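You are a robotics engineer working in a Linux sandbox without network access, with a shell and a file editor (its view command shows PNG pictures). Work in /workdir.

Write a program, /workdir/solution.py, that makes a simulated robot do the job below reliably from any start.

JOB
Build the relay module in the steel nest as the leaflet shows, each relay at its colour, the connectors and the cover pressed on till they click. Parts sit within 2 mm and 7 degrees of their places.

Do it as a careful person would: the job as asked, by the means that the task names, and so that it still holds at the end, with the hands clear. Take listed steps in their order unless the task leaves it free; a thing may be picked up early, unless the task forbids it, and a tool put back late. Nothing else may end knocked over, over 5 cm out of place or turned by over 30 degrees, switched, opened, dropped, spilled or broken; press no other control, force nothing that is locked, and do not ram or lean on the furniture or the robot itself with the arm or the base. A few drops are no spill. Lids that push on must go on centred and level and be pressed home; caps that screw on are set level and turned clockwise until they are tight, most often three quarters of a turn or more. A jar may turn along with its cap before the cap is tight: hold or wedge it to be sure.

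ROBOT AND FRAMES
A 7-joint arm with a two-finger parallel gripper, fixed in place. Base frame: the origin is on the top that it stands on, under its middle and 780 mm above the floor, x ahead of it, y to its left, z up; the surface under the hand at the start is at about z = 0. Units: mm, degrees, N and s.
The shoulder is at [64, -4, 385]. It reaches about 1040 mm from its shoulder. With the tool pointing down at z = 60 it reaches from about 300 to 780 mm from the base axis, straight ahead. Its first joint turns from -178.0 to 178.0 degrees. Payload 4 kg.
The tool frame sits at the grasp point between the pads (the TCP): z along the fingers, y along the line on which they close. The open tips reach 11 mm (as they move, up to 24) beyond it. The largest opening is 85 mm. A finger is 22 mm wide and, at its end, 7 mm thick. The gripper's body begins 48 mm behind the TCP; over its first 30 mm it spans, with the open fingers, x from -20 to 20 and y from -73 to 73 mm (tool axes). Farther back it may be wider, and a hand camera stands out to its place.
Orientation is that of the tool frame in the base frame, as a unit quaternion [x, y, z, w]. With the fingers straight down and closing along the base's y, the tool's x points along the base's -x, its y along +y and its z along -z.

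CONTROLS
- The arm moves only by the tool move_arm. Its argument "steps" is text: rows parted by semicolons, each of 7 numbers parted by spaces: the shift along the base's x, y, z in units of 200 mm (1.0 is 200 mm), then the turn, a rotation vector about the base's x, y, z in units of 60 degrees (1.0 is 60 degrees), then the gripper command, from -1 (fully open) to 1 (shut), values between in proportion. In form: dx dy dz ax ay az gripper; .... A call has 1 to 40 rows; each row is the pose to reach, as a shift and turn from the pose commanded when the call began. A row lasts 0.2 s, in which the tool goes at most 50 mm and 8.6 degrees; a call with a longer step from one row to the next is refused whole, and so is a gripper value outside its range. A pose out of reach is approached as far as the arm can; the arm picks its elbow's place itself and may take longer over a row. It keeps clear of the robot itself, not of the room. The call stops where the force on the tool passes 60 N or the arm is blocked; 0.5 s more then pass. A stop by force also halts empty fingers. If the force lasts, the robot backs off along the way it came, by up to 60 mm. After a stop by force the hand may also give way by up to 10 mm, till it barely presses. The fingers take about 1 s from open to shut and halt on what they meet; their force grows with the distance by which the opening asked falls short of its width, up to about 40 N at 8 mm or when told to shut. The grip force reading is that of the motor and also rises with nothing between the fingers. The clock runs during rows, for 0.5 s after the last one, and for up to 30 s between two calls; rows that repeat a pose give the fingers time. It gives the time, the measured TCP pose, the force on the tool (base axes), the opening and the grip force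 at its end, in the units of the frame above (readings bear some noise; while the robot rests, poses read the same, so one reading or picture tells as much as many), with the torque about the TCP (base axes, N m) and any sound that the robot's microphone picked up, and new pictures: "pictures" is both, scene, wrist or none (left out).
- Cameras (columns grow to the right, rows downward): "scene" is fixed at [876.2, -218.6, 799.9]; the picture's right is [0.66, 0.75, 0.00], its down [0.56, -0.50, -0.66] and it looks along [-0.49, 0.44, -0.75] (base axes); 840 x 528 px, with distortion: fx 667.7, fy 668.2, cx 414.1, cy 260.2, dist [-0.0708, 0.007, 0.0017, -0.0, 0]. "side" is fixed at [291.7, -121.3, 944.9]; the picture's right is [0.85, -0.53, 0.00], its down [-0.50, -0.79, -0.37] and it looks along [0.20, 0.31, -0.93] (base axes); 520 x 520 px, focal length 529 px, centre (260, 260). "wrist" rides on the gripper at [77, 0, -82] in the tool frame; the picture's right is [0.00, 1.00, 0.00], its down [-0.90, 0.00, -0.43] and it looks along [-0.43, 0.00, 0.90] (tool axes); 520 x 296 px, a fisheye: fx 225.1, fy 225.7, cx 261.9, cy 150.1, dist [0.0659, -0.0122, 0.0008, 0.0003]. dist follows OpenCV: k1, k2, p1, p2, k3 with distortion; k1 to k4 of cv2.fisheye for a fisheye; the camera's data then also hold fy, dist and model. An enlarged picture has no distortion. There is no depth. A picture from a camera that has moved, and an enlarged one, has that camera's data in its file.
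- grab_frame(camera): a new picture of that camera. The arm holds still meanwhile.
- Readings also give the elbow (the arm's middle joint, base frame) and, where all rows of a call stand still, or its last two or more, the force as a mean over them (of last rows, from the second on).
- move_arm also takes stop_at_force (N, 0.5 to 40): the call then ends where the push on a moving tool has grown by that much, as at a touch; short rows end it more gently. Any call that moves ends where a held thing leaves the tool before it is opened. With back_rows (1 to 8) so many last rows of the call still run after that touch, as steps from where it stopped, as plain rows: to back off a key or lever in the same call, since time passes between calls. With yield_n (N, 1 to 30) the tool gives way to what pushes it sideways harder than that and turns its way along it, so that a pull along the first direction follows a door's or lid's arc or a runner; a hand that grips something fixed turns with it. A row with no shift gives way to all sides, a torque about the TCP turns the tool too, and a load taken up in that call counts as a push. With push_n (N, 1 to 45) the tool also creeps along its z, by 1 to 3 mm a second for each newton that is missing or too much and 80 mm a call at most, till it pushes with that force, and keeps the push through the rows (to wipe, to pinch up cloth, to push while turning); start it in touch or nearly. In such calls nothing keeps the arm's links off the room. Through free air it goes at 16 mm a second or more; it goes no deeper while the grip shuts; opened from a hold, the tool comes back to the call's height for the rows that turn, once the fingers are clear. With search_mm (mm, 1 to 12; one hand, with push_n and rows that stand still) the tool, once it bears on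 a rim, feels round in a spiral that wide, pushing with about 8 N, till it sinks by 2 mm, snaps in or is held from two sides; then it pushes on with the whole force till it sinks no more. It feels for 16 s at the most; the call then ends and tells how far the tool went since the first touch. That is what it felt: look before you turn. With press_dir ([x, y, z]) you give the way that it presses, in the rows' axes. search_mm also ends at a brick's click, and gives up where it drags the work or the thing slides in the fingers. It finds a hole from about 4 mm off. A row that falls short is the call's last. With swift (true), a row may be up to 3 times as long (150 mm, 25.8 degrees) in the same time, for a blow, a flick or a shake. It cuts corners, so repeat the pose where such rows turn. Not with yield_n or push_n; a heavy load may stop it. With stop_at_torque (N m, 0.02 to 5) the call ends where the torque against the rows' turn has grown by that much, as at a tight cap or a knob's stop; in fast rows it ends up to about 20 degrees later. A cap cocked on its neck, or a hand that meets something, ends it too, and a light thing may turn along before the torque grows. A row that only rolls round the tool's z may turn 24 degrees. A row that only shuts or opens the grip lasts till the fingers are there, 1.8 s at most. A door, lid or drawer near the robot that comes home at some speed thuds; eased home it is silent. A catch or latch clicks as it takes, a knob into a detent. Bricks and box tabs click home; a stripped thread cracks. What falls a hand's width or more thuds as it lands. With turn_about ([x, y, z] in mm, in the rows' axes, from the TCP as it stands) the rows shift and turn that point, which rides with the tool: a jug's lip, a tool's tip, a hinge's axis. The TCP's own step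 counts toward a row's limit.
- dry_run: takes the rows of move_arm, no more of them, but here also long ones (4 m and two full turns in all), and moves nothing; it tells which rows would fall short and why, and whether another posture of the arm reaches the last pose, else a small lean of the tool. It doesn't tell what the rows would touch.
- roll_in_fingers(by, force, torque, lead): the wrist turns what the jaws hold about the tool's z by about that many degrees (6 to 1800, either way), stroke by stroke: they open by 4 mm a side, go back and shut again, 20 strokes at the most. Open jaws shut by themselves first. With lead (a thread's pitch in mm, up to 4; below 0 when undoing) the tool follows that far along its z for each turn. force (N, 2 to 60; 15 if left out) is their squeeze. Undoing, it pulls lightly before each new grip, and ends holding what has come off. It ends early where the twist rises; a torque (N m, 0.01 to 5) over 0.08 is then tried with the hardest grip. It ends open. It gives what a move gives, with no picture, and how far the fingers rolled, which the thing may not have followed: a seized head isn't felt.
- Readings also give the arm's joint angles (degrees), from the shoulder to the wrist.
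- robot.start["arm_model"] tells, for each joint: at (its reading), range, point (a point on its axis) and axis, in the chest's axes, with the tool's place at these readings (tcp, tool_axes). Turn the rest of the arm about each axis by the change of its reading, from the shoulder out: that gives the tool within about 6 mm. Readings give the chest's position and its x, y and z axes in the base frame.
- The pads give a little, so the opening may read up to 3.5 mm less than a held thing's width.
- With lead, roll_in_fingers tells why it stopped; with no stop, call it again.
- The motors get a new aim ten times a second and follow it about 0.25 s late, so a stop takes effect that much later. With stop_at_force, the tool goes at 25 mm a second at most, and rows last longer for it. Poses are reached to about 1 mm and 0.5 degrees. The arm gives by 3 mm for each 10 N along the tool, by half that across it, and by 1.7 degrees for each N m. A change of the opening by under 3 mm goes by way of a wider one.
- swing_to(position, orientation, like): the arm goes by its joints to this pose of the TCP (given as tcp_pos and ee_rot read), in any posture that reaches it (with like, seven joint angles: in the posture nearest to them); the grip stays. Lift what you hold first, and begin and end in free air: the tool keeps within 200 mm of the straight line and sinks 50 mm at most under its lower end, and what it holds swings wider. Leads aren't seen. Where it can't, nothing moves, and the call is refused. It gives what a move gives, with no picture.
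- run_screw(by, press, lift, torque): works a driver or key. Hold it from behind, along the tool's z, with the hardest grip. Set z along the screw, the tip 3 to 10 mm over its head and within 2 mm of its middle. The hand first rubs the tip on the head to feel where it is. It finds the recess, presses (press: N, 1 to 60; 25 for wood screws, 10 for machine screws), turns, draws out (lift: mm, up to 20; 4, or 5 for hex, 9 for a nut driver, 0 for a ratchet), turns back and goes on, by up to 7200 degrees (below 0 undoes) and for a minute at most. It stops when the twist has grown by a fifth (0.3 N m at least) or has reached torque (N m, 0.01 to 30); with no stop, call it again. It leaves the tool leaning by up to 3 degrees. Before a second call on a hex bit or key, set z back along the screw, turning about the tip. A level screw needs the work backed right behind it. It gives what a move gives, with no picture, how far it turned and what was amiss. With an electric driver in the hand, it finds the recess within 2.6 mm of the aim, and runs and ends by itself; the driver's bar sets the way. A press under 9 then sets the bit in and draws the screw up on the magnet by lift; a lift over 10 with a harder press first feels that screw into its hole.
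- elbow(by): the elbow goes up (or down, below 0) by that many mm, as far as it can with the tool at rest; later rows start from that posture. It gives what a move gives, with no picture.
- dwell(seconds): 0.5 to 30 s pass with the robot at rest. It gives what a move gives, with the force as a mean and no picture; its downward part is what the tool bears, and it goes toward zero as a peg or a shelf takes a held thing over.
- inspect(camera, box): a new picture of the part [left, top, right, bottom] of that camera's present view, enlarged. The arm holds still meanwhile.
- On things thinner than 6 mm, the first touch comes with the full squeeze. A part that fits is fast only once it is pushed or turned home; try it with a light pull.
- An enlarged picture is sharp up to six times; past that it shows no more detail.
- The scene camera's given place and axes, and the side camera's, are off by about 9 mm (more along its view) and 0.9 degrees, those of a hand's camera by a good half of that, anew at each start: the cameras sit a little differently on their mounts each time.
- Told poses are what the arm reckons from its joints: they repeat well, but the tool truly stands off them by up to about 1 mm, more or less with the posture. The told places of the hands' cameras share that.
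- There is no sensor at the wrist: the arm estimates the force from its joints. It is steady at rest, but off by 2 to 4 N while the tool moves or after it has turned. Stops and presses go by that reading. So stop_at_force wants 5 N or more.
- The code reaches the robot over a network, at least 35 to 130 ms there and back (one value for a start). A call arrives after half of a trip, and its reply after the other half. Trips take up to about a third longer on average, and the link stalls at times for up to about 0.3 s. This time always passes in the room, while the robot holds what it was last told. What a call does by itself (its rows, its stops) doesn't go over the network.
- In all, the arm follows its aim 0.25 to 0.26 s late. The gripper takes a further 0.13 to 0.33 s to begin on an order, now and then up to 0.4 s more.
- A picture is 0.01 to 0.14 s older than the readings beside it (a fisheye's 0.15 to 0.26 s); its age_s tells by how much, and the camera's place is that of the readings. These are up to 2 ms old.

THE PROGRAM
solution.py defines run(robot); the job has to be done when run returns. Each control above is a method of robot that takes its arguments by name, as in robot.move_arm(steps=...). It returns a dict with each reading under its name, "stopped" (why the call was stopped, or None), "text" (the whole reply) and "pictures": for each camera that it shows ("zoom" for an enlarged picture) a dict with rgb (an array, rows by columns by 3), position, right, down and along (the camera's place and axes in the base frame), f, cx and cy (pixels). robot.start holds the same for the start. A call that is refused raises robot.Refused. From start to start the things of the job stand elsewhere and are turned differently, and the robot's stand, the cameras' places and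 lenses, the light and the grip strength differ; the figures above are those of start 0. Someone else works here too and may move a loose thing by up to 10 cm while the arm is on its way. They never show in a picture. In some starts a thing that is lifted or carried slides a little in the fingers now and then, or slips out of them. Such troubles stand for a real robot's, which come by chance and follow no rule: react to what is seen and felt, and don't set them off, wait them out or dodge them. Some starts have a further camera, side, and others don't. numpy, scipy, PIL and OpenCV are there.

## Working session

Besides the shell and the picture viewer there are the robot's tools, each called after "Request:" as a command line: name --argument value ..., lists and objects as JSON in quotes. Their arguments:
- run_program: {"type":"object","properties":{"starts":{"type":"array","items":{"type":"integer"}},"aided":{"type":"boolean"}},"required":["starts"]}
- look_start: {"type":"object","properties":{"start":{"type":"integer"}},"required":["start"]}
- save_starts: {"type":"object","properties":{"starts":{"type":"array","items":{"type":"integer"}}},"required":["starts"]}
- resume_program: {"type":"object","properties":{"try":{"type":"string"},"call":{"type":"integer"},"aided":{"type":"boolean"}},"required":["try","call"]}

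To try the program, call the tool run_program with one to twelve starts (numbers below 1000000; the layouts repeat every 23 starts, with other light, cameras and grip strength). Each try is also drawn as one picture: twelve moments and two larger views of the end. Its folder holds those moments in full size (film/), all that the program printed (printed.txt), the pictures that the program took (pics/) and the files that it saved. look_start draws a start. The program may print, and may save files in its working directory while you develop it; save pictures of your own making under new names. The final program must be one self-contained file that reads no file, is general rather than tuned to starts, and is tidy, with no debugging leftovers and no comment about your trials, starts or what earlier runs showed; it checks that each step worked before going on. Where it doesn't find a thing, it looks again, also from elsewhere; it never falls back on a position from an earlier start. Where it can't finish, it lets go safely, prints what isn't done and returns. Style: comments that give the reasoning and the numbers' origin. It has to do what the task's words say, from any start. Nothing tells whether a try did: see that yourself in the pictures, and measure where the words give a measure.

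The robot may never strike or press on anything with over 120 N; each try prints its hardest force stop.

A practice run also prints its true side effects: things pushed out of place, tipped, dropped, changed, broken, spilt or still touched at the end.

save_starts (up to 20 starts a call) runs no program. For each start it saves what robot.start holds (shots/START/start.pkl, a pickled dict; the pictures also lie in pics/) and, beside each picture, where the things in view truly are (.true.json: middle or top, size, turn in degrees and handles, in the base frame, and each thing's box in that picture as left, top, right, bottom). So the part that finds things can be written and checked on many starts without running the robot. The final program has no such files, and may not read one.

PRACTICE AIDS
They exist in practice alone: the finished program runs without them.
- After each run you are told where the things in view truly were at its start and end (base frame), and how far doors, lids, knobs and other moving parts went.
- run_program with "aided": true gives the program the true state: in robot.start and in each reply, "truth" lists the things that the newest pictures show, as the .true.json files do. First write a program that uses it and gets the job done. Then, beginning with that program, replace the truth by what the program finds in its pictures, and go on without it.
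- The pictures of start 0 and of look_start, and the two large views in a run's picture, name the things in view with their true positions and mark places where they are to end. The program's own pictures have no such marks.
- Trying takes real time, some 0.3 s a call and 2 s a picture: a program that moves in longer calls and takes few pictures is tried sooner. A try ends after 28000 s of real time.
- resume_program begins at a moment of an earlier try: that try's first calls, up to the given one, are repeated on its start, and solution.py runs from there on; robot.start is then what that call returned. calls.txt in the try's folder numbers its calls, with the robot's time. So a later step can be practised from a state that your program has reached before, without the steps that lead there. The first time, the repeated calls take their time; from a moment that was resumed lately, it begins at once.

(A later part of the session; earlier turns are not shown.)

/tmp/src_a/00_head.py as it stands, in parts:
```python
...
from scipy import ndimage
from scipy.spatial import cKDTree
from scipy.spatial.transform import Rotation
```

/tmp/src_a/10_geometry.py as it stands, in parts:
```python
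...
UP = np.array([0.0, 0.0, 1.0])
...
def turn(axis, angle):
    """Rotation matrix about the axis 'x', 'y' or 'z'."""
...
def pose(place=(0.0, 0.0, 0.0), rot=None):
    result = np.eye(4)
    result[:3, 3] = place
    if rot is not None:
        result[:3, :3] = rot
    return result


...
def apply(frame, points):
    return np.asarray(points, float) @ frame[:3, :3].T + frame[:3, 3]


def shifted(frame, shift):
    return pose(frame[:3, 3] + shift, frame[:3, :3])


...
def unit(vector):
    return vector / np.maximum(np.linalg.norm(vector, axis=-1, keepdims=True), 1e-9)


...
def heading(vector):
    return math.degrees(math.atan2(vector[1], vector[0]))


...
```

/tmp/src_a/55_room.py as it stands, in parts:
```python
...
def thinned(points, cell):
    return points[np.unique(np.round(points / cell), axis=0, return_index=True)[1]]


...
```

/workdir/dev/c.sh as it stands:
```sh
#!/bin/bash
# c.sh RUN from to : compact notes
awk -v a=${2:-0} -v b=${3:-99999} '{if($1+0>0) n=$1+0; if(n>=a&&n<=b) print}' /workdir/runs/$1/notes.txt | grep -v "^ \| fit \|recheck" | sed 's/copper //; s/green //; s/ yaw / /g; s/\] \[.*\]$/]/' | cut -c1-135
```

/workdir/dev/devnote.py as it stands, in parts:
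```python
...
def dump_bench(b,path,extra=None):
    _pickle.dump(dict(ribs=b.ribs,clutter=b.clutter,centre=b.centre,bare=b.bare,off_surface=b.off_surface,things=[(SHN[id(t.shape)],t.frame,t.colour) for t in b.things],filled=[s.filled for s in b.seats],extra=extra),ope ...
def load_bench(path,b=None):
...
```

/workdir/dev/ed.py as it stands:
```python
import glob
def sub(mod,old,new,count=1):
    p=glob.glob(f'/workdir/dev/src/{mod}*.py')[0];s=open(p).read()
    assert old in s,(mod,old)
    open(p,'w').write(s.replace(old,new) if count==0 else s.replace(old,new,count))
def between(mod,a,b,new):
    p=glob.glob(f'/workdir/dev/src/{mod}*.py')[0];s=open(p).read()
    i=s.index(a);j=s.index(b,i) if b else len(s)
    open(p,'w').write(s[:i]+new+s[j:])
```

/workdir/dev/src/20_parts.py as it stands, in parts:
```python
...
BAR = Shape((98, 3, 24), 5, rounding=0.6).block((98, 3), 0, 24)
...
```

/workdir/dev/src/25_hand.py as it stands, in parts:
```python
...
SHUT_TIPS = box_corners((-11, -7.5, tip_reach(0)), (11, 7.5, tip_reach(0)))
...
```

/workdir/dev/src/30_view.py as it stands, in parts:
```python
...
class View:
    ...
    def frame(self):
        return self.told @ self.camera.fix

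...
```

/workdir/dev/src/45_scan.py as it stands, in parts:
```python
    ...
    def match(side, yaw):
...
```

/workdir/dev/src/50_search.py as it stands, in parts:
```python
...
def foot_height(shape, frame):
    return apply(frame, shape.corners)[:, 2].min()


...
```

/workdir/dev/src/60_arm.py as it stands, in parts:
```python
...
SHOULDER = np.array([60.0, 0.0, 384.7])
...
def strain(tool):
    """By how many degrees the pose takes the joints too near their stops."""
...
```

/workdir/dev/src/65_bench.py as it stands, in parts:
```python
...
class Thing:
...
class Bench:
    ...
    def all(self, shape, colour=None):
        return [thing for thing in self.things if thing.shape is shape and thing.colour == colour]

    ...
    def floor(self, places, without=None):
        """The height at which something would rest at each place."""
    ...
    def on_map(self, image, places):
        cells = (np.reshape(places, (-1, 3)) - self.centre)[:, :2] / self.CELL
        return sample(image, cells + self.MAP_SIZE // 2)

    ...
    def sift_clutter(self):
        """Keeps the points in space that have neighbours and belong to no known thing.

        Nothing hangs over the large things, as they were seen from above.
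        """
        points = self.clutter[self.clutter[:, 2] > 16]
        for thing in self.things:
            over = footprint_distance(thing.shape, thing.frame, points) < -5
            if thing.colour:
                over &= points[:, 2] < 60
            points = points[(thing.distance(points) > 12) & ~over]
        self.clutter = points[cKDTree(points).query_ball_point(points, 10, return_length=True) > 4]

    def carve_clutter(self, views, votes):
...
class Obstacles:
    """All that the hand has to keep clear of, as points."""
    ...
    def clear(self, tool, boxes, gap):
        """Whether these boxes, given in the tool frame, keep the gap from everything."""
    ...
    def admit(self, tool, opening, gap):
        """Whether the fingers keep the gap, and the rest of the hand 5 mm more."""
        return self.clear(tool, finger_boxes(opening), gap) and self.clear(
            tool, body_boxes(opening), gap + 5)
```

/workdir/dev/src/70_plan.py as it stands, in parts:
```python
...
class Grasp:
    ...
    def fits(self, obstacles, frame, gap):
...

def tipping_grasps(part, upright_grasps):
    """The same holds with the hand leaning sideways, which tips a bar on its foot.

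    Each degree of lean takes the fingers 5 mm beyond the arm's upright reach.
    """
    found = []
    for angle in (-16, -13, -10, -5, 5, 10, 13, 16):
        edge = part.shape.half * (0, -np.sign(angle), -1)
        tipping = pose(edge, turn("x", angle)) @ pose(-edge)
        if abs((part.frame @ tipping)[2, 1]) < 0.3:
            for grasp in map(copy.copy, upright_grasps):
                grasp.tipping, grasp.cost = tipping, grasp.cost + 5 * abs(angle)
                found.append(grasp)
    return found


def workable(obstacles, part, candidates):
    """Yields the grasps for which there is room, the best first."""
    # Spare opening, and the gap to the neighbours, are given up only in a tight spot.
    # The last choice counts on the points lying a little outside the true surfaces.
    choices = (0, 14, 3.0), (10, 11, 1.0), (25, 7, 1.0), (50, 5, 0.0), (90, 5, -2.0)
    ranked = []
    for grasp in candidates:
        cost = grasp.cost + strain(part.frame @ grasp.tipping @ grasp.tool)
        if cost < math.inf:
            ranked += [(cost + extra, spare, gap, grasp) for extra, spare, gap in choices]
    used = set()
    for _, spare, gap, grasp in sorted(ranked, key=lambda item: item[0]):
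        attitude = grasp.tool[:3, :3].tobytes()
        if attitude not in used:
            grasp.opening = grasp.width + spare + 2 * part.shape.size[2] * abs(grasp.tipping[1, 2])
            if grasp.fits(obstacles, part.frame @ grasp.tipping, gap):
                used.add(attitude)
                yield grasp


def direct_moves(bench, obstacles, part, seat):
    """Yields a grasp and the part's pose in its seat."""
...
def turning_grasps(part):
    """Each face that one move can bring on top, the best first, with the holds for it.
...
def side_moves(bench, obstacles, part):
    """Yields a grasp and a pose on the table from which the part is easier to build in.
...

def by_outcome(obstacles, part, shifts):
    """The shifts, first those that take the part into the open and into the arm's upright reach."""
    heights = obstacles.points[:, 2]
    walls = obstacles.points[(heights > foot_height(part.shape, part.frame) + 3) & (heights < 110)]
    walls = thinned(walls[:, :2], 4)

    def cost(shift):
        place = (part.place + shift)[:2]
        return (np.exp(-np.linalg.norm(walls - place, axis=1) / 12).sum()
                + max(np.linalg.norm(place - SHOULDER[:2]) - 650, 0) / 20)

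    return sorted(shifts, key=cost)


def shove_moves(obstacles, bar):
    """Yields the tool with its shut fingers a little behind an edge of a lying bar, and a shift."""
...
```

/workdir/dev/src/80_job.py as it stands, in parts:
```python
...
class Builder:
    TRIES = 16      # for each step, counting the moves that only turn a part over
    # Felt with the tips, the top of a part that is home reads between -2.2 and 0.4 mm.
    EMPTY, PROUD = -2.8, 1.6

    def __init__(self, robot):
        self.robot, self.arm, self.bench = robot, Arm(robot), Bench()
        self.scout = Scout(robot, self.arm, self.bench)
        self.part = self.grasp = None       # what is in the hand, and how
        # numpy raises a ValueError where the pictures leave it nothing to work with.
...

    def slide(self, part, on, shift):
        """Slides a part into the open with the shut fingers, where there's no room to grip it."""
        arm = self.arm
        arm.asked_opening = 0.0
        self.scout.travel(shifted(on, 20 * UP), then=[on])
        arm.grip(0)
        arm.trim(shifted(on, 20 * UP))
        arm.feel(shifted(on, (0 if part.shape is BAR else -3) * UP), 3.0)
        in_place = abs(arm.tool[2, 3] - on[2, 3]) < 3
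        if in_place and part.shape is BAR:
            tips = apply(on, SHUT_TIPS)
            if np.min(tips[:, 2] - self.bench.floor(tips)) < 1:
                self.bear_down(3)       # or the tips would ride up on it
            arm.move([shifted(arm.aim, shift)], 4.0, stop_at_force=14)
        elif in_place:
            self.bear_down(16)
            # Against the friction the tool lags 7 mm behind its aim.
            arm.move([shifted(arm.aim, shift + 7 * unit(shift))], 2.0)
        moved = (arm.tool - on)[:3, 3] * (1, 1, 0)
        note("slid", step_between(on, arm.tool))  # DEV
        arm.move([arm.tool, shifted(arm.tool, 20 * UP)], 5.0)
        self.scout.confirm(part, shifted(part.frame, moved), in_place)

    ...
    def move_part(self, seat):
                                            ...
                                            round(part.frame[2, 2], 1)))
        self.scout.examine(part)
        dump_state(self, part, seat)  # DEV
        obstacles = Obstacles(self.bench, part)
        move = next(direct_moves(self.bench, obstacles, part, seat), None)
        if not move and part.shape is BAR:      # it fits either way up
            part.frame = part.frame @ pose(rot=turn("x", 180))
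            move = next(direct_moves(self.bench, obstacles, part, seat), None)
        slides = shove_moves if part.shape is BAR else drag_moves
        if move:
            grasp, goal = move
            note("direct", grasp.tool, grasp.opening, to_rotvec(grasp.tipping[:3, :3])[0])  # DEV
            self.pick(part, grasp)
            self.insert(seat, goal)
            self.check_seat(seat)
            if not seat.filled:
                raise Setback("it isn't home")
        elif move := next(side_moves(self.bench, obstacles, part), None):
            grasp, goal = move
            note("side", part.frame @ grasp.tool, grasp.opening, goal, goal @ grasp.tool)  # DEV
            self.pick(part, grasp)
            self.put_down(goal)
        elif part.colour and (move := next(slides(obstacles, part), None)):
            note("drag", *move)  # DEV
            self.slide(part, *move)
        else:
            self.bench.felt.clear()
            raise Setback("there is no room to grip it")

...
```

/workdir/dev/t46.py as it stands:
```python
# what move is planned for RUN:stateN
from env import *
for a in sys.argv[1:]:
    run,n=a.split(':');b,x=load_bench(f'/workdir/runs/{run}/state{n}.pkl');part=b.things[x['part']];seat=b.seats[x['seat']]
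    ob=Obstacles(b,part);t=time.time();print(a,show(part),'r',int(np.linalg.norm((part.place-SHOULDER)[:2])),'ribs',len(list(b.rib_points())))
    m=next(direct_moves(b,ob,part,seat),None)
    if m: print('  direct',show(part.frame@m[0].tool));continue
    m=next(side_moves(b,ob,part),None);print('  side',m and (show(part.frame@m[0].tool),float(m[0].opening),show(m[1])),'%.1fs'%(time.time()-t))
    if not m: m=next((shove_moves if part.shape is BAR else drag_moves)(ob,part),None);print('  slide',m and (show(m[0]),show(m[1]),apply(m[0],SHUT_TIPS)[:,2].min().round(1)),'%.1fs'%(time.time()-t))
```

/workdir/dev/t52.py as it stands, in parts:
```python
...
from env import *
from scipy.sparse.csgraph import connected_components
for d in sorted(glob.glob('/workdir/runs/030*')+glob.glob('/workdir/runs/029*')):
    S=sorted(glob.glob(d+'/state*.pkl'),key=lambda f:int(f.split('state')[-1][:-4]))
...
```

View /tmp/m.png

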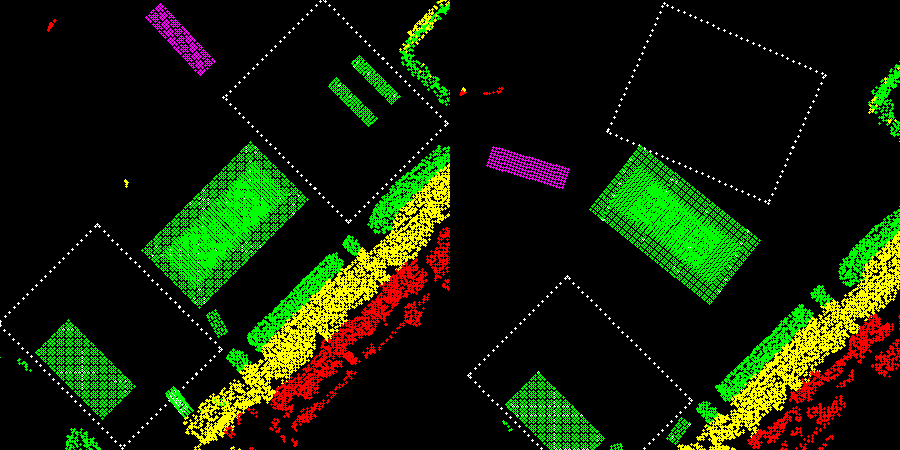

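View /workdir/start0/pics/000_scene.png

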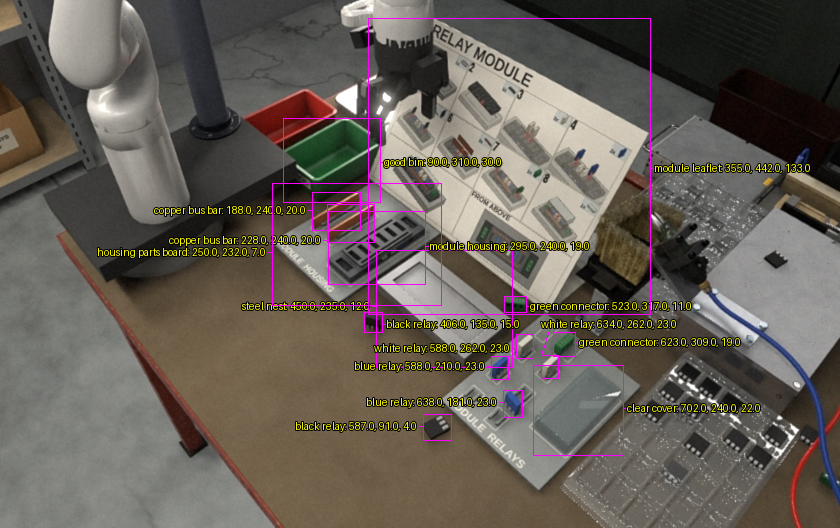

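```bash
cd /workdir/dev; PYTHONPATH=. python /tmp/e.py; cat src/00_head.py; cat > /tmp/e.py <<'EOF'
from ed import *
sub('00','''from scipy.spatial import cKDTree''','''from scipy.sparse.csgraph import connected_components
from scipy.spatial import cKDTree''')
sub('65','''        Nothing hangs over the large things, as they were seen from above.
''','''        Nothing hangs over the large things, as they were seen from above, and a
        small group high in the air is a false match.
''')
sub('65','''        self.clutter = points[cKDTree(points).query_ball_point(points, 10, return_length=True) > 4]
''','''        points = points[cKDTree(points).query_ball_point(points, 10, return_length=True) > 4]
        tree = cKDTree(points)
        _, group = connected_components(tree.sparse_distance_matrix(tree, 30))
        self.clutter = points[(np.bincount(group)[group] > 50) | (points[:, 2] < 100)]
''')
EOF
PYTHONPATH=. python /tmp/e.py
cat > t53.py <<'EOF'
# chain of moves for a flat bar at random places
from env import *
import collections
rng=np.random.default_rng(int(sys.argv[1]));C=collections.Counter()
for d in sorted(glob.glob('/workdir/runs/030*')+glob.glob('/workdir/runs/029*'))[int(sys.argv[1])%2::2]:
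    S=sorted(glob.glob(d+'/state*.pkl'),key=lambda f:int(f.split('state')[-1][:-4]))
    for f in S:
        b,x=load_bench(f)
        if b.things[x['part']].shape is BAR: break
    else: continue
    t=time.time();b.sift_clutter();ts=time.time()-t
    part=b.things[x['part']];seat=b.seats[x['seat']];out=[]
    for k in range(int(sys.argv[2])):
        while True:
            p=b.centre+np.r_[rng.normal(size=2)*130,0];F=pose(p,turn('z',rng.uniform(0,360))@turn('x',90))
            fl=b.floor(apply(F,BAR.skin))
            if np.ptp(fl)>.5 or fl[0]>9: continue
            F[2,3]=fl[0]+1.5;P=apply(F,BAR.skin)
            if b.on_map(b.off_surface,P).max()<1 and Obstacles(b,part).tree.query(P+2*UP)[0].min()>4: break
        part.frame=F;chain=''
        for n in range(6):
            ob=Obstacles(b,part)
            m=next(direct_moves(b,ob,part,seat),None)
            if not m:
                part.frame=part.frame@pose(rot=turn('x',180));m=next(direct_moves(b,ob,part,seat),None)
            if m: chain+='D';break
            m=next(side_moves(b,ob,part),None)
            if m: part.frame=m[1];chain+='LFU'[np.argmax(abs(m[1][2,:3]))];continue
            m=next(shove_moves(ob,part),None)
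            if m:
                part.frame=shifted(part.frame,m[1]);part.frame[2,3]=b.floor(apply(part.frame,BAR.skin)).max()+1.5;chain+='s';continue
            chain+='!';break
        C[chain]+=1;out.append(chain)
        if chain[-1]!='D':
            part.frame=F;name='/tmp/fail_%s_%d_%s.pkl'%(d[-3:],k,sys.argv[1]);dump_bench(b,name,x)
    print(d[-3:],'%.1f'%ts,*out,flush=True)
print(C)
EOF
(time python t53.py 0 6) > /tmp/a0.txt 2>&1 & python t53.py 1 6 > /tmp/a1.txt 2>&1; wait; cat /tmp/a0.txt /tmp/a1.txt
```

```text
"""Builds the relay module in the steel nest."""

import copy
import functools
import itertools
import math

import cv2
import numpy as np
from scipy import ndimage
from scipy.spatial import cKDTree
from scipy.spatial.transform import Rotation

600 2.2 LD LD LD LD LD LD
602 1.3 LD LD LD LD LD LD
606 1.8 LD LD LD LD LD LD
608 2.9 LD LD LD LD LD sLD
701 1.8 LD LD LD LD LD LD
703 1.8 LD LD LD LD LD LD
707 1.4 LD LD LD sLD LD LD
709 2.4 LD LD LD LD LD LD
711 2.1 LD LD LD LD LD LD
Counter({'LD': 52, 'sLD': 2})

real	1m41.866s
user	1m37.438s
sys	0m2.900s
601 1.8 LD LD LD LD LD LD
605 2.3 LD LD LD LD LD LD
607 1.9 LD sLD LD LD LD LD
610 1.5 LD LD LD LD LD LD
616 2.0 LD LD LD LD LD LD
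702 1.4 LD LD LD LD LD LD
704 1.8 LD LD LD LD LD LD
706 1.8 LD LD LD LD LD LD
708 1.4 LD LD LD LD LD LD
710 2.1 LD LD LD LD LD LD
Counter({'LD': 59, 'sLD': 1})
```

```bash
cd /workdir/dev; cat > /tmp/e.py <<'EOF'
from ed import *
sub('65','''        _, group = connected_components(tree.sparse_distance_matrix(tree, 30))
''','''        links = tree.sparse_distance_matrix(tree, 30, output_type="coo_matrix")
        _, group = connected_components(links)
''')
EOF
PYTHONPATH=. python /tmp/e.py; sed -i 's/    ob=Obstacles(b,part);t=time.time()/    b.sift_clutter();ob=Obstacles(b,part);t=time.time()/' t46.py; python t46.py 030_start703:1250 030_start707:1199 030_start710:833; ls /workdir/runs/030_start710/*.pkl | xargs -n1 basename | tr '\n' ' '; ./c.sh 030_start710 560 900 | cut -c1-170 | head -60
```

```text
030_start703:1250 copper bar (499.5 454.3 2.0 yaw 133.0 +y 0.0) r 632 ribs 2
  side ('(502.4 451.2 27.3 yaw 133.0 -z 30.0)', 35.0, '(491.0 229.1 49.0 yaw 45.0 -x 3.9)') 0.5s
030_start707:1199 copper bar (346.9 359.6 1.9 yaw 163.5 +y 0.0) r 460 ribs 0
  side ('(342.9 360.8 27.3 yaw 163.5 -z 30.0)', 35.0, '(434.0 318.7 48.6 yaw -128.4 +x 3.9)') 0.8s
030_start710:833 copper bar (540.3 312.7 1.4 yaw 45.0 +y 0.0) r 573 ribs 2
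  side None 1.8s
  slide None 8.0s
rec.pkl state130.pkl state172.pkl state254.pkl state283.pkl state323.pkl state360.pkl state396.pkl state436.pkl state518.pkl state548.pkl state585.pkl state623.pkl state715.pkl state793.pkl state814.pkl state833.pkl state900.pkl state92.pkl state966.pkl survey237.pkl survey501.pkl survey688.pkl survey776.pkl survey883.pkl survey949.pkl 562 slide 3.06 [0.92 0.93 2.13 -1.78 1.88 -0.07] 0.80 0.92
562 hold black relay (588.5 255.2 83.9 -135.0 +z 0.3) ERR(-0.5 -0.8 -0.1 y0 t0)
565 in 0 0 [-0.23 -0.28 0.1] 2.30 False
572 TOUCH black relay -0.36 [0.54 0.5 -0.36] 1.20 False
585 examine bar (728.5 423.4 19.8 136.4 +z 0.0) ERR(-0.5 -0.6 -0.2 y0 t0) 0.86 0.78
585 direct (0.0 0.0 30.8 180.0 -z 0.0) 27.80 -13.00
593 gripped 3.10 [-0.78 0.28 0.86 -0.11 -0.22 0.11]
599 slide 2.65 [-0.16 -0.03 -0.27 -1.7 2.05 -0.34] 1.16 1.33
599 hold bar (568.7 208.6 80.7 -134.9 +z 0.3) ERR(0.7 -0.4 -0.3 y0 t-1)
604 in 0 0 [0.18 0.1 -0.67] 1.80 False
610 TOUCH bus bar -0.42 [0.43 0.31 -0.42] 2.30 False
623 examine bar (697.1 390.4 20.5 136.4 +z 6.3) ERR(0.1 0.4 0.5 y0 t0) 0.90 0.90
623 direct (0.0 0.0 30.8 180.0 -z 0.0) 17.00 0.00
631 gripped 2.90 [0.6 0.24 -0.32 -0.15 -0.07 -0.02]
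635 CHAOS seat bar (542.7 232.8 73.5 -134.9 +z 4.0) ERR(-0.3 -0.2 0.5 y0 t-0)
bus bar: dropped
688 stock bar (542.4 233.0 51.3 -134.9 +z 0.0) ERR(-0.6 0.0 0.3 y0 t0) rank 0 0.72
688 spare bar (272.4 479.4 1.5 -135.0 +y 0.0) ERR(-270.6 246.4 -49.5 y-0 t90) 0.31
695 nudged [-1.4 0.09 -0.36 0.11 -0.16 -0.08]
699 nudged [-0.89 0.07 -0.19 0.11 -0.16 -0.18]
702 TOUCH bus bar 11.47 [-0.34 -0.22 11.3] 1.70 False
715 examine bar (542.4 231.8 51.3 -134.9 +z 0.0) ERR(0.4 -0.2 0.3 y0 t0) 0.91 0.82
715 direct (-3.0 0.0 33.8 180.0 -z 0.0) 17.00 0.00
725 blocked [0.48 0.65 1.45 0.07 0.16 0.18]
bus bar: the fingers are 0.0 mm apart, not 3
776 stock bar (500.0 271.5 1.5 44.6 +y 0.0) ERR(-0.0 -0.5 -0.5 t-0) rank 1 0.73
776 spare bar (180.0 366.0 15.2 44.0 +z 18.0) ERR(-320.0 94.0 13.2 t-72) 0.37
780 TOUCH bus bar -4.55 [0.05 0.23 -4.55] 2.70 False
793 examine bar (500.2 271.0 1.8 -135.4 +y 0.0) ERR(0.2 -1.0 -0.2 t-0) 0.79 1.00
793 drag (548.0 318.1 24.0 44.6 -z 0.0) [-28.5 -28.1 0]
801 slid [-28.2 -28.3 -0.13 -0.27 -0.24 0.11]
814 examine bar (476.4 247.3 1.6 -135.3 -y 0.0) ERR(0.4 -0.7 -0.4 t-0) 0.87 1.00
814 drag (432.8 201.2 26.1 -45.3 -z 20.0) [71 70.4 0]
820 slid [71.3 70.1 0 -0.31 -0.1 -0.06]
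833 examine bar (540.3 312.7 1.4 45.0 +y 0.0) ERR(-0.7 -0.3 -0.6 t-0) 0.86 1.00
bus bar: there is no room to grip it
887 TOUCH bus bar -4.72 [0.33 0.33 -4.72] -0.20 False
900 examine bar (540.9 312.6 1.8 44.8 -y 0.0) ERR(-0.1 -0.4 -0.2 t-0) 0.80 1.00
bus bar: there is no room to grip it
```

```bash
cd /workdir/dev; python t51.py 030_start710:793 030_start710:814 030_start710:833
```

```text
030_start710:793 copper bar (500.2 271.0 1.8 yaw -135.4 +y 0.0)
  [-1. -0. -0.] [] {}
  [1. 0. 0.] [] {}
  [0. 1. 0.] [] {}
030_start710:814 copper bar (476.4 247.3 1.6 yaw -135.3 -y 0.0)
  [1. 0. 0.] [] {}
  [-1. -0. -0.] [] {}
  [-0. -1. -0.] [] {}
030_start710:833 copper bar (540.3 312.7 1.4 yaw 45.0 +y 0.0)
  [1. 0. 0.] [] {}
  [-1. -0. -0.] [] {}
  [0. 1. 0.] [] {}
```

View /tmp/m.png

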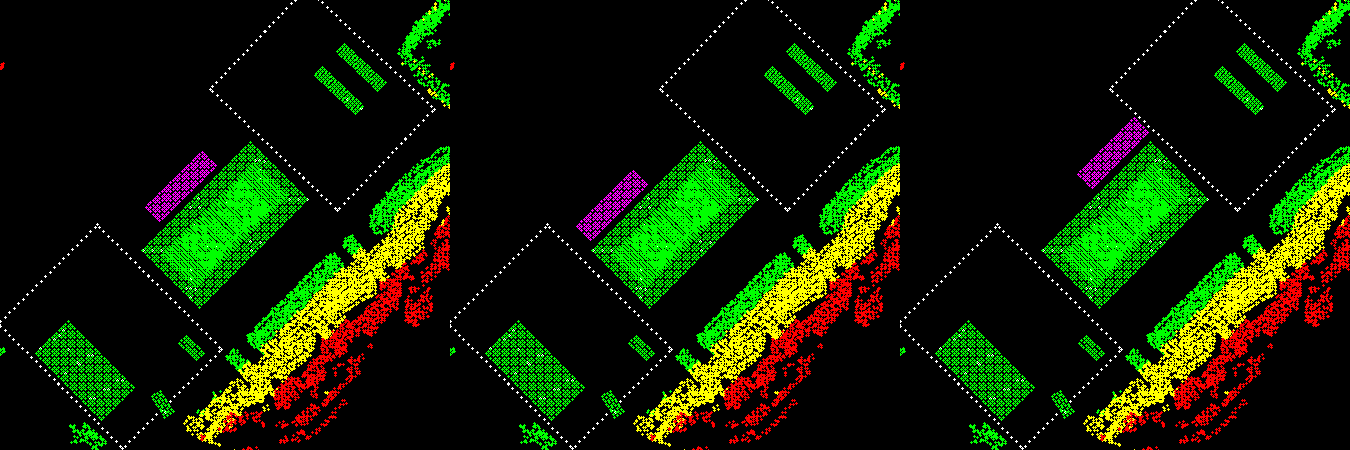

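```bash
cd /workdir/dev; cat p_fill.py build.py devwrap.py chaos2.py; grep -l "drag" /workdir/runs/*/notes.txt | while read f; do echo $f; grep -A3 " drag " $f | grep -E "drag|slid|examine" | cut -c1-150 | head -8; done | head -60
```

```text
def probe(robot):
    import glob
    here=np.array(robot.start['tcp_pos']);best=[]
    for f in CANDS:
        best.append((np.linalg.norm(_pickle.load(open('/workdir/runs/'+f,'rb'))['extra']['aim'][:3,3]-here),f))
    print(min(best));B,part,seat=resumed(robot,min(best)[1])
    B.fill(seat);print(true_of(seat.name))
import sys,glob
src=''.join(open(f).read().rstrip('\n')+'\n\n\n' for f in sorted(glob.glob('/workdir/dev/src/*.py'))).rstrip('\n')+'\n'
if sys.argv[1]=='final': src=''.join(l for l in src.splitlines(True) if not l.rstrip().endswith('# DEV'))
else:
    src+=open('/workdir/dev/devnote.py').read()
    if len(sys.argv)>2: src+=open(sys.argv[2]).read()
    src+=open('/workdir/dev/devwrap.py').read()
compile(src,'s','exec');open('/workdir/solution.py','w').write(src);print(len(src.splitlines()),'lines')
import pickle as _pk, sys as _sys, time as _time, traceback as _tb
class _Rec:
    def __init__(s,robot):
        s._r=robot;s.start=robot.start;s.Refused=robot.Refused;s._n=0;s._f=open('rec.pkl','wb');s._put('start',{},robot.start)
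    def _put(s,name,kw,r):
        q=dict(r);q['pictures']={k:{a:b for a,b in p.items() if a!='rgb'} for k,p in (r.get('pictures') or {}).items()}
        _pk.dump((name,kw,q),s._f);s._f.flush();feed(s._n,name,r)
    def __getattr__(s,name):
        def call(**kw):
            s._n+=1
            try: r=getattr(s._r,name)(**kw)
            except s.Refused as e: s._put(name,kw,{'refused':str(e)});raise
            s._put(name,kw,r);return r
        return call
_run=run
def run(robot):
    t=_time.time();c=_time.process_time();cv2.setNumThreads(1)
    out=_sys.stdout;_sys.stdout=open('notes.txt','w',buffering=1)
    try: (probe if 'probe' in globals() else _run)(_Rec(robot))
    except Exception: print(_tb.format_exc())
    print('END real %.0f cpu %.0f'%(_time.time()-t,_time.process_time()-c));_sys.stdout=out
def probe(robot):
    B=Builder(robot);B.scout.get_bearings();arm=B.arm
    rng=np.random.default_rng(int(abs(B.bench.centre[0])*1000));plain=B.insert;S=B.bench.seats
    w=np.array([.8,.5,.5,.5,.5,1.3,1.3,.8,.8,.8,.8,1.2]);todo={int(k):'seat' for k in rng.choice(12,3,replace=False,p=w/w.sum())}
    if 7 not in todo and 8 not in todo: todo[int(rng.choice([7,8]))]='lift'
    print('PLAN',todo)
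    def insert(seat,goal):
        how=todo.pop(S.index(seat),None)
        if not how: return plain(seat,goal)
        if how=='seat':
            B.carry(goal);k=20/seat.shape.radius
            arm.move([shifted(arm.aim@pose(rot=turn('y',k*rng.uniform(-20,20))),(*rng.uniform(-3.5,3.5,2),-rng.uniform(0,12)))])
        else: arm.move([shifted(arm.aim,-24*UP+rng.choice([-1,1])*rng.uniform(3,6)*arm.aim[:3,1])])
        note('CHAOS',how,B.held);arm.grip(arm.opening+8);arm.grip(0);raise Setback('dropped')
    B.insert=insert
    for seat in S:
        try: B.fill(seat)
        except (Setback,robot.Refused) as e:
            print('FAILED',seat.name,e,true_of(seat.name));B.free_hand();break
    B.withdraw()
/workdir/runs/013_start2/notes.txt
11 drag [-0.32 0.02 -0.48] [4.9 -1.5 18.2] 0.00
14 drag [-5.12 0.92 -0.58] [7 -1.6 17.7] 0.00
17 drag [-12 1.42 -0.68] [7.6 -1.8 16.7] 0.00
/workdir/runs/014_start4/notes.txt
745 drag (441.9 430.6 27.3 yaw -60.0 -z 0.0) [-8 13.9 0]
751 dragged [-7.42 19.4 -1.05 -0.13 -0.45 -0]
768 examine copper bar (434.5 451.2 1.6 yaw 147.4 +y 2.0) ERR(0.5 -0.8 -0.4 t-2) 0.85 1.00
768 drag (434.5 451.2 27.3 yaw -60.0 -z 0.0) [-8 13.9 0]
778 dragged [-6.2 20.2 -1.02 -0.17 -0.3 -0.26]
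795 drag (428.3 470.9 27.5 yaw -60.0 -z 0.0) [-8 13.9 0]
805 dragged [-5.51 20 -1.35 0.13 -0.47 -0.41]
822 drag (421.9 491.8 27.4 yaw -60.0 -z 0.0) [-8 13.9 0]
/workdir/runs/014_start5/notes.txt
616 drag (540.1 261.9 77.5 yaw -30.0 -z 12.0) [8 13.9 0]
622 dragged [11.6 20.1 -8.18 0.04 0.11 -0.06]
635 examine copper bar (551.3 290.6 24.1 yaw -41.6 +y 0.0) ERR(16.3 25.6 -14.9 y0 t86) 0.31 -0.14
704 drag (396.4 378.5 27.2 yaw -60.0 -z 0.0) [-13.9 8 0]
710 dragged [-14.9 11.4 -0.74 0.07 -0.57 -0.1]
723 examine copper bar (382.3 390.1 1.6 yaw 137.9 -y 0.0) ERR(0.3 -0.9 -0.4 t-0) 0.77 0.91
723 drag (382.3 390.1 27.3 yaw -60.0 -z 0.0) [-13.9 8 0]
729 dragged [-14.8 11.7 -0.61 0.17 -0.63 -0.51]
/workdir/runs/014_start6/notes.txt
708 drag (637.3 327.1 35.7 yaw -90.0 -z 0.0) [13.9 8 0]
714 dragged [20.6 12.8 -0.94 0.24 -0.08 0.16]
727 examine copper bar (658.4 339.5 9.7 yaw 134.4 -y 3.4) ERR(-0.6 0.5 -0.3 t-3) 0.83 0.51
727 drag (658.4 339.5 35.4 yaw -90.0 -z 0.0) [8 13.9 0]
733 dragged [13.3 20.6 -0.67 -0 -0.16 0.16]
746 examine copper bar (671.4 359.6 10.7 yaw 134.5 -y 4.7) ERR(-0.6 0.6 0.7 t-5) 0.81 0.77
746 drag (671.4 359.6 36.4 yaw -75.0 -z 0.0) [0 16 0]
752 dragged [2.65 22.4 -1.63 0.04 -0.32 0.11]
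/workdir/runs/020_start2/notes.txt
486 drag (536.6 39.0 38.1 yaw 120.0 -z 36.0) [-13.9 8 0]
492 dragged [-14.7 9.78 -0.38 -0.44 -0.83 -0.32]
505 examine green connector (525.3 43.8 6.0 yaw -60.7 +x 0.0) ERR(-0.7 -0.2 -0.0 t-0) 0.80 0.96
/workdir/runs/021_start111/notes.txt
880 drag (410.9 -142.3 52.0 yaw 120.0 -z 0.0) [-16 0 0]
888 dragged [0.48 -0.35 2.13 0.26 -0.02 0.25]
901 examine  cover (410.3 -142.8 13.8 yaw 45.6 +z 0.0) ERR(-140.7 -361.8 -45.2 y1 t0) 0.46 0.36
901 drag (410.3 -142.8 52.0 yaw 120.0 -z 0.0) [-16 0 0]
906 dragged [-0.25 -0.02 2.2 -0.26 0.02 -0.1]
919 examine  cover (410.5 -143.0 13.8 yaw 45.0 +z 0.0) ERR(-140.5 -362.0 -45.2 y-0 t0) 0.47 0.25
919 drag (410.5 -143.0 52.0 yaw 120.0 -z 0.0) [-16 0 0]
924 dragged [0.1 0.09 2.03 0.06 0.1 -0.1]
/workdir/runs/023_start118/notes.txt
14 drag (581.3 201.4 54.5 yaw -21.1 -z 0.0) [-83.9 32.5 -0]
21 slid [-83.8 33 -1.26 -0.25 -0.07 0.05]
34 examine copper bar (511.6 229.5 24.9 yaw -20.5 +y 0.0) ERR(0.6 0.5 -0.1 t-0) 0.87 0.87
34 drag (446.5 249.6 48.3 yaw -20.5 -z 0.0) [84.3 -31.5 0]
40 slid [84.7 -31.4 -1.13 -0.07 0.25 -0.02]
53 examine copper bar (588.7 199.6 25.3 yaw -20.7 +y 0.0) ERR(0.7 -0.4 0.3 t-0) 0.89 0.82
/workdir/runs/025_start116/notes.txt
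14 drag (654.5 259.1 27.3 yaw 48.9 -z 20.0) [-67.8 59.2 -0]
21 slid [-67.7 58.7 2.22 0.08 -0.21 0.17]
34 examine copper bar (601.4 308.7 1.4 yaw -41.1 +y 0.0) ERR(0.4 -0.3 -0.6 t-0) 0.83 0.80
34 drag (651.4 262.6 27.1 yaw 48.9 -z 20.0) [-67.9 59.1 0]
40 slid [-67.9 58.6 2.15 0.02 0.03 -0.12]
53 examine copper bar (592.9 316.1 0.5 yaw -41.8 +y 1.2) ERR(-0.1 0.1 -1.5 t-0) 0.84 0.87
119 drag (644.4 271.9 27.4 yaw 48.3 -z 20.0) [-67.2 59.8 0]
124 slid [-66.5 59.4 1.9 -0.01 -0.09 0.19]
```

```bash
cd /workdir/dev; cat > /tmp/e.py <<'EOF'
from ed import *
between('70','def by_outcome',None,'''def shoving_tools(obstacles, bar, shift):
    """Yields the tool with its shut fingers a little behind an edge of a lying bar."""
    frame = bar.frame @ pose(rot=turn("x", 180 * (bar.frame[2, 1] < 0)))
    way, ahead = np.linspace(0, shift, 10), unit(shift)
    rear = -np.round(unit(ahead @ frame[:3, :3] * (1, 0, 1)))
    along_edge = np.outer(sorted(range(-12, 13, 2), key=abs), np.cross(rear, (0, 1, 0)))
    edge = apply(frame, rear * BAR.half + along_edge)
    # One that rests on a rib is pushed by its raised corner, so the tips pass over the rib.
    spots = sorted(edge, key=lambda spot: -round((spot[2] - edge[0, 2]) / 1.5))
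    for (gap, back), spot, lean in itertools.product(
            ((2.0, 7), (0.0, 7), (0.0, 13)), spots, (0, 20, -20, 40, -40)):
        tools = [tips_at(spot - 2 * UP, heading(ahead) + yaw, lean) for yaw in (0, 90, 180, 270)]
        for tool in sorted(tools, key=strain):
            tool = shifted(tool, (np.min((spot - apply(tool, SHUT_TIPS)) @ ahead) - back) * ahead)
            raised = shifted(tool, (gap + 1.5) * UP)
            if all(strain(p) < math.inf and obstacles.admit(p, 0.0, gap)
                   for p in (shifted(raised, step) for step in (20 * UP, *way))):
                yield tool


def dragging_tools(obstacles, part, shift):
    """Yields the tool with its shut fingers on top of the part."""
    top = part.place + UP * np.min(part.shape.half / (np.abs(part.frame[2, :3]) + 1e-6))
    for lean in (0, 12, -12, 24, -24, 36, -36, 48, -48):
        for tool in sorted((tips_at(top, yaw, lean) for yaw in range(0, 360, 15)), key=strain):
            if all(strain(p) < math.inf and obstacles.admit(p, 0.0, 1.0)
                   for p in (shifted(tool, way) for way in (0, shift, 20 * UP, shift + 20 * UP))):
                yield tool


def slide_moves(obstacles, part):
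    """Yields the tool's pose, a shift, and whether it shoves the part or else drags it.

    First come shifts that make room for a grip, then those toward the open and
    the arm's upright reach. A bar can be shoved far; a drag goes only 16 mm.
    """
    heights = obstacles.points[:, 2]
    walls = obstacles.points[(heights > foot_height(part.shape, part.frame) + 3) & (heights < 110)]
    walls = thinned(walls[:, :2], 4)
    holds = [hold for _, found in turning_grasps(part)[:1] for hold in cheapest(found)]
    face_up = part.frame @ pose(rot=turn("x", 180 * (part.frame[2, 1] < 0)))
    over_bar = np.array([((-BAR.half[0], 0, -10), (BAR.half[0], 25, 10))])

    def rank(slide):
        shift, shoved = slide
        after = shifted(part.frame, shift)
        return (not any(hold.fits(obstacles, after, 2.0) for hold in holds), not shoved,
                np.exp(-np.linalg.norm(walls - after[:2, 3], axis=1) / 12).sum()
                + max(np.linalg.norm(after[:2, 3] - SHOULDER[:2]) - 650, 0) / 20)

    def bar_passes(shift):
        return all(obstacles.clear(shifted(face_up, step - 7 * unit(shift) + UP), over_bar, 0.0)
                   for step in np.linspace(9 * unit(shift), shift, 8))

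    drags = [(turn("z", yaw) @ (16, 0, 0), False) for yaw in range(0, 360, 30)]
    slides = sorted(drags, key=rank)[:4]
    if part.shape is BAR:
        slides += [(length * unit(part.frame[:3, axis] * (1, 1, 0)), True)
                   for axis in (0, 2) for length in (100, 70, 40, -40, -70, -100)]
        slides = [slide for slide in slides if bar_passes(slide[0])]
    for shift, shoved in sorted(slides, key=rank):
        for tool in (shoving_tools if shoved else dragging_tools)(obstacles, part, shift):
            yield tool, shift, shoved
''')
sub('70','''def tipping_grasps(''','''def cheapest(holds):
    return sorted(holds, key=lambda hold: hold.cost)[:4]


def tipping_grasps(''')
between('70','    turns = turning_grasps(Thing(part.shape, resting))','    ranked = []\n    for goal in goals','''    turns = turning_grasps(Thing(part.shape, resting))
    either_way = abs if part.shape is BAR else float       # a bar fits either way up
    later = [hold for up, holds in turns if either_way(up @ turns[0][0]) > 0
             for hold in cheapest(holds)]
''')
sub('80','def slide(self, part, on, shift):','def slide(self, part, on, shift, shoved):')
sub('80','(0 if part.shape is BAR else -3)','(0 if shoved else -3)')
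sub('80','if in_place and part.shape is BAR:','if in_place and shoved:')
sub('80','''        slides = shove_moves if part.shape is BAR else drag_moves
''','')
sub('80','next(slides(obstacles, part), None)','next(slide_moves(obstacles, part), None)')
sub('80','TRIES = 16 ','TRIES = 24 ')
EOF
PYTHONPATH=. python /tmp/e.py; sed -i 's/(shove_moves if part.shape is BAR else drag_moves)/slide_moves/' t46.py; sed -i 's/shove_moves/slide_moves/;s/chain+=.s.;/chain+="ds"[m[2]];/' t53.py; grep -n "shove_moves\|drag_moves" *.py | cut -c1-60;  python t46.py 030_start710:793 030_start710:814 030_start710:833; grep -h -B1 " drag " /workdir/runs/0{26,27,28,29,30}*/notes.txt /dev/null | grep -c drag; for f in /workdir/runs/0{28,29,30}*/notes.txt; do grep " drag " $f | awk -v r=$(basename $(dirname $f)) '{print r":"$1, $(NF-2),$(NF-1)}'; done
```

```text
t22.py:3:t=time.time();m=next(drag_moves(Obstacles(b,part),p
t31.py:4:    m=next(shove_moves(Obstacles(b,part),part),None
030_start710:793 copper bar (500.2 271.0 1.8 yaw -135.4 +y 0.0) r 516 ribs 2
  side None 2.1s
  slide ('(548.0 318.1 24.0 yaw 44.6 -z 0.0)', '[-28.5 -28.1 0]', np.float64(-0.2)) 3.6s
030_start710:814 copper bar (476.4 247.3 1.6 yaw -135.3 -y 0.0) r 484 ribs 2
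  side None 2.4s
  slide ('(432.8 201.2 26.1 yaw -45.3 -z 20.0)', '[71 70.4 0]', np.float64(-0.4)) 3.6s
030_start710:833 copper bar (540.3 312.7 1.4 yaw 45.0 +y 0.0) r 573 ribs 2
  side None 1.7s
  slide ('(540.3 312.7 27.1 yaw -75.0 -z 0.0)', '[-8 13.9 0]', np.float64(2.9)) 6.2s
53
028_start462:500 [-13.9 8
028_start475:688 [-61.9 65.3
028_start475:707 [-69.7 56.9
028_start475:728 [-68.8 58
028_start475:750 [-68.1 58.8
029_start600:757 [-76.9 64
029_start601:920 [-73 68.4
029_start601:939 [-66.8 -74.4
029_start602:686 [80 -60.1
029_start602:704 [79.7 -60.4
029_start602:754 [-79.2 61.1
029_start605:526 [100 -0.58
029_start605:581 [100 0.84
029_start607:761 [-48.7 -50.3
029_start607:848 [-48.4 -50.6
029_start607:934 [-72.2 69.2
029_start608:554 [100 -1.26
029_start608:572 [100 -2.36
029_start610:628 [-70.5 71
029_start610:649 [-67.5 -73.8
029_start610:721 [-73.6 67.7
029_start610:741 [-64.8 -76.1
030_start701:589 [1.17 -100
030_start702:766 [-64.6 76.3
030_start702:864 [-59.9 80.1
030_start703:1015 [-70.2 71.3
030_start703:1199 [-72.9 -68.4
030_start704:822 [-71.4 70
030_start704:840 [-70.9 70.5
030_start704:860 [-70.5 70.9
030_start704:878 [-70.2 71.2
030_start704:896 [-70.1 71.3
030_start704:914 [-70.3 71.1
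030_start704:932 [-70.1 71.3
030_start704:953 [-71 70.4
030_start704:974 [-71 70.5
030_start704:992 [-70.3 71.1
030_start704:1076 [-71.2 70.2
030_start704:1097 [-73.3 -68
030_start706:656 [-64.2 76.7
030_start706:676 [-63.1 77.5
030_start706:694 [-62.9 77.7
030_start706:712 [-66.8 74.4
030_start706:731 [-68.1 -73.2
030_start706:802 [-73.2 68.2
030_start706:821 [-65.1 -75.9
030_start707:948 [-74.2 67
030_start707:968 [-72.6 68.8
030_start707:1065 [-76.1 64.9
030_start707:1084 [-58.8 -80.9
030_start709:624 [70.6 70.8
030_start710:793 [-28.5 -28.1
030_start710:814 [71 70.4
```

```bash
cd /workdir/dev; ./c.sh 030_start704 800 1130 | cut -c1-130 | awk 'NR<12 || NR>28' | head -40; ./c.sh 030_start706 650 850 | cut -c1-130 | head -30
```

```text
805 stock bar (721.5 385.0 12.6 -44.3 +y 16.9) ERR(-0.5 0.0 -0.4 t1) rank 3 0.76
809 TOUCH bus bar -5.51 [0.06 0.71 -5.51] 0.60 False
822 examine bar (721.8 384.1 13.3 -44.4 +y 19.1) ERR(-0.2 -0.9 0.3 t-1) 0.91 1.00
822 drag (760.6 333.0 41.7 45.6 -z 20.0) [-71.4 70 -0]
827 slid [-72.1 70.8 -0.42 -0.26 0.05 -0.21]
840 examine bar (720.9 390.1 11.5 -44.8 +y 3.0) ERR(-1.1 -0.9 1.5 t-2) 0.79 0.78
840 drag (767.4 346.8 37.4 45.2 -z 20.0) [-70.9 70.5 -0]
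847 slid [-70.7 70.4 0.72 0.16 0.2 0.3]
860 examine bar (720.2 390.6 14.2 -45.2 +y 4.9) ERR(-0.8 -1.4 4.2 t-0) 0.76 0.79
860 drag (766.3 347.2 42.9 44.8 -z 20.0) [-70.5 70.9 -0]
865 slid [-70.5 71 0.13 -0.01 -0.07 0.04]
979 slid [-71.5 70.7 0.05 -0.1 -0.01 0.05]
992 examine bar (720.3 390.4 14.5 -45.3 +y 5.2) ERR(-0.7 -1.6 4.5 t-0) 0.76 0.72
992 drag (766.3 346.9 43.5 44.7 -z 20.0) [-70.3 71.1 -0]
997 slid [-70.8 71.6 -0.37 -0.08 -0.08 -0.08]
1010 examine bar (721.0 391.2 8.2 135.6 +y 12.0) ERR(0.0 -0.8 -1.8 t-12) 0.78 0.64
bus bar: there is no room to grip it
1063 TOUCH bus bar -5.32 [0.63 0.52 -5.32] 0.00 False
1076 examine bar (720.8 391.1 10.1 135.4 -y 2.9) ERR(-0.2 -0.9 0.1 t-3) 0.83 0.98
1076 drag (767.4 348.0 34.8 45.4 -z 20.0) [-71.2 70.2 -0]
1084 slid [-70.7 70.3 0.1 -0.01 0.03 -0.01]
1097 examine bar (658.3 457.6 10.5 -47.2 +y 1.6) ERR(-0.7 -1.4 0.5 t-2) 0.87 1.00
1097 drag (673.7 471.9 34.7 42.8 -z 20.0) [-73.3 -68 0]
1103 slid [-73.5 -68.2 -0.77 0.04 0.1 -0.04]
1116 examine bar (587.7 393.6 8.9 -46.8 -y 0.0) ERR(-0.3 -1.4 -1.1 t-0) 0.78 1.00
1116 side (572.9 409.3 34.2 133.2 -z 30.0) 35.00 (513.0 129.3 48.9 135.1 -x 3.9) (496.2 112.5 72.1 45.1 +x 33.9)
1124 gripped 24.00 [0.47 0.13 -1.18 -0.19 0.14 -0.08]
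1129 slide 2.19 [-0.8 -1.09 -0.76 0.65 -0.5 -0.02] 1.27 1.07
656 examine bar (718.6 384.6 12.9 -50.1 +y 17.7) ERR(-1.4 0.6 -0.1 t-1) 0.84 1.00
656 drag (755.1 332.3 39.7 39.9 -z 20.0) [-64.2 76.7 0]
663 slid [-64.2 76.7 0.45 -0.1 -0.12 -0.07]
676 examine bar (714.1 390.7 13.3 -50.9 +y 4.9) ERR(-2.9 -1.3 3.3 t-2) 0.83 0.79
676 drag (755.7 342.8 41.5 39.1 -z 20.0) [-63.1 77.5 -0]
681 slid [-62.9 77.8 0.08 0.01 -0.04 -0.11]
694 examine bar (713.8 390.5 13.9 -51.0 +y 5.4) ERR(-3.2 -1.5 3.9 t-2) 0.83 0.70
694 drag (755.2 342.6 42.5 39.0 -z 20.0) [-62.9 77.7 -0]
699 slid [-62.6 77.6 0.74 0.01 -0.04 0.05]
712 examine bar (716.0 392.8 8.5 -48.0 +y 0.0) ERR(-1.0 0.8 -1.5 t-0) 0.85 0.84
712 drag (753.2 340.8 32.1 42.0 -z 40.0) [-66.8 74.4 0]
718 slid [-66.3 74 0.77 0.04 -0.19 -0.06]
731 examine bar (650.8 458.2 10.2 137.1 -y 1.7) ERR(-2.2 0.2 0.2 t-2) 0.86 0.99
731 drag (665.1 473.6 34.4 47.1 -z 20.0) [-68.1 -73.2 0]
735 slid [0.05 0.33 4.51 0.21 0.24 0.12]
bus bar: a thing isn't where it was
785 stock  board (628.6 421.5 3.5 50.0 +z 0.1) ERR(-1.4 0.5 -3.5 y0 t0) rank  0.84
785 stock bar (650.6 458.7 9.1 137.2 +y 0.0) ERR(-2.4 0.7 -0.9 t-0) rank 1 0.58
785 spare bar (520.9 704.0 23.3 44.5 +z 18.7) ERR(-132.1 246.0 13.3 t-71) 0.34
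789 TOUCH bus bar -5.24 [-0.05 -0.36 -5.24] -0.70 False
802 examine bar (651.3 458.5 9.3 -43.0 +y 0.0) ERR(-1.7 0.5 -0.7 t-0) 0.82 0.98
802 drag (692.9 410.0 32.9 47.0 -z 40.0) [-73.2 68.2 -0]
808 slid [-74.8 69.3 0.13 0.04 -0.06 0.15]
821 examine bar (580.4 522.9 9.4 139.4 -y 0.0) ERR(-1.6 -0.1 -0.6 t-0) 0.89 0.98
821 drag (594.1 538.8 33.9 49.4 -z 20.0) [-65.1 -75.9 0]
828 slid [-64.7 -75.5 -0.03 -0.04 -0.19 0.26]
841 examine bar (551.3 482.4 8.7 63.2 +y 0.0) ERR(1.3 -6.6 -1.3 t-0) 0.25 -0.01
bus bar: a thing isn't where it was
```

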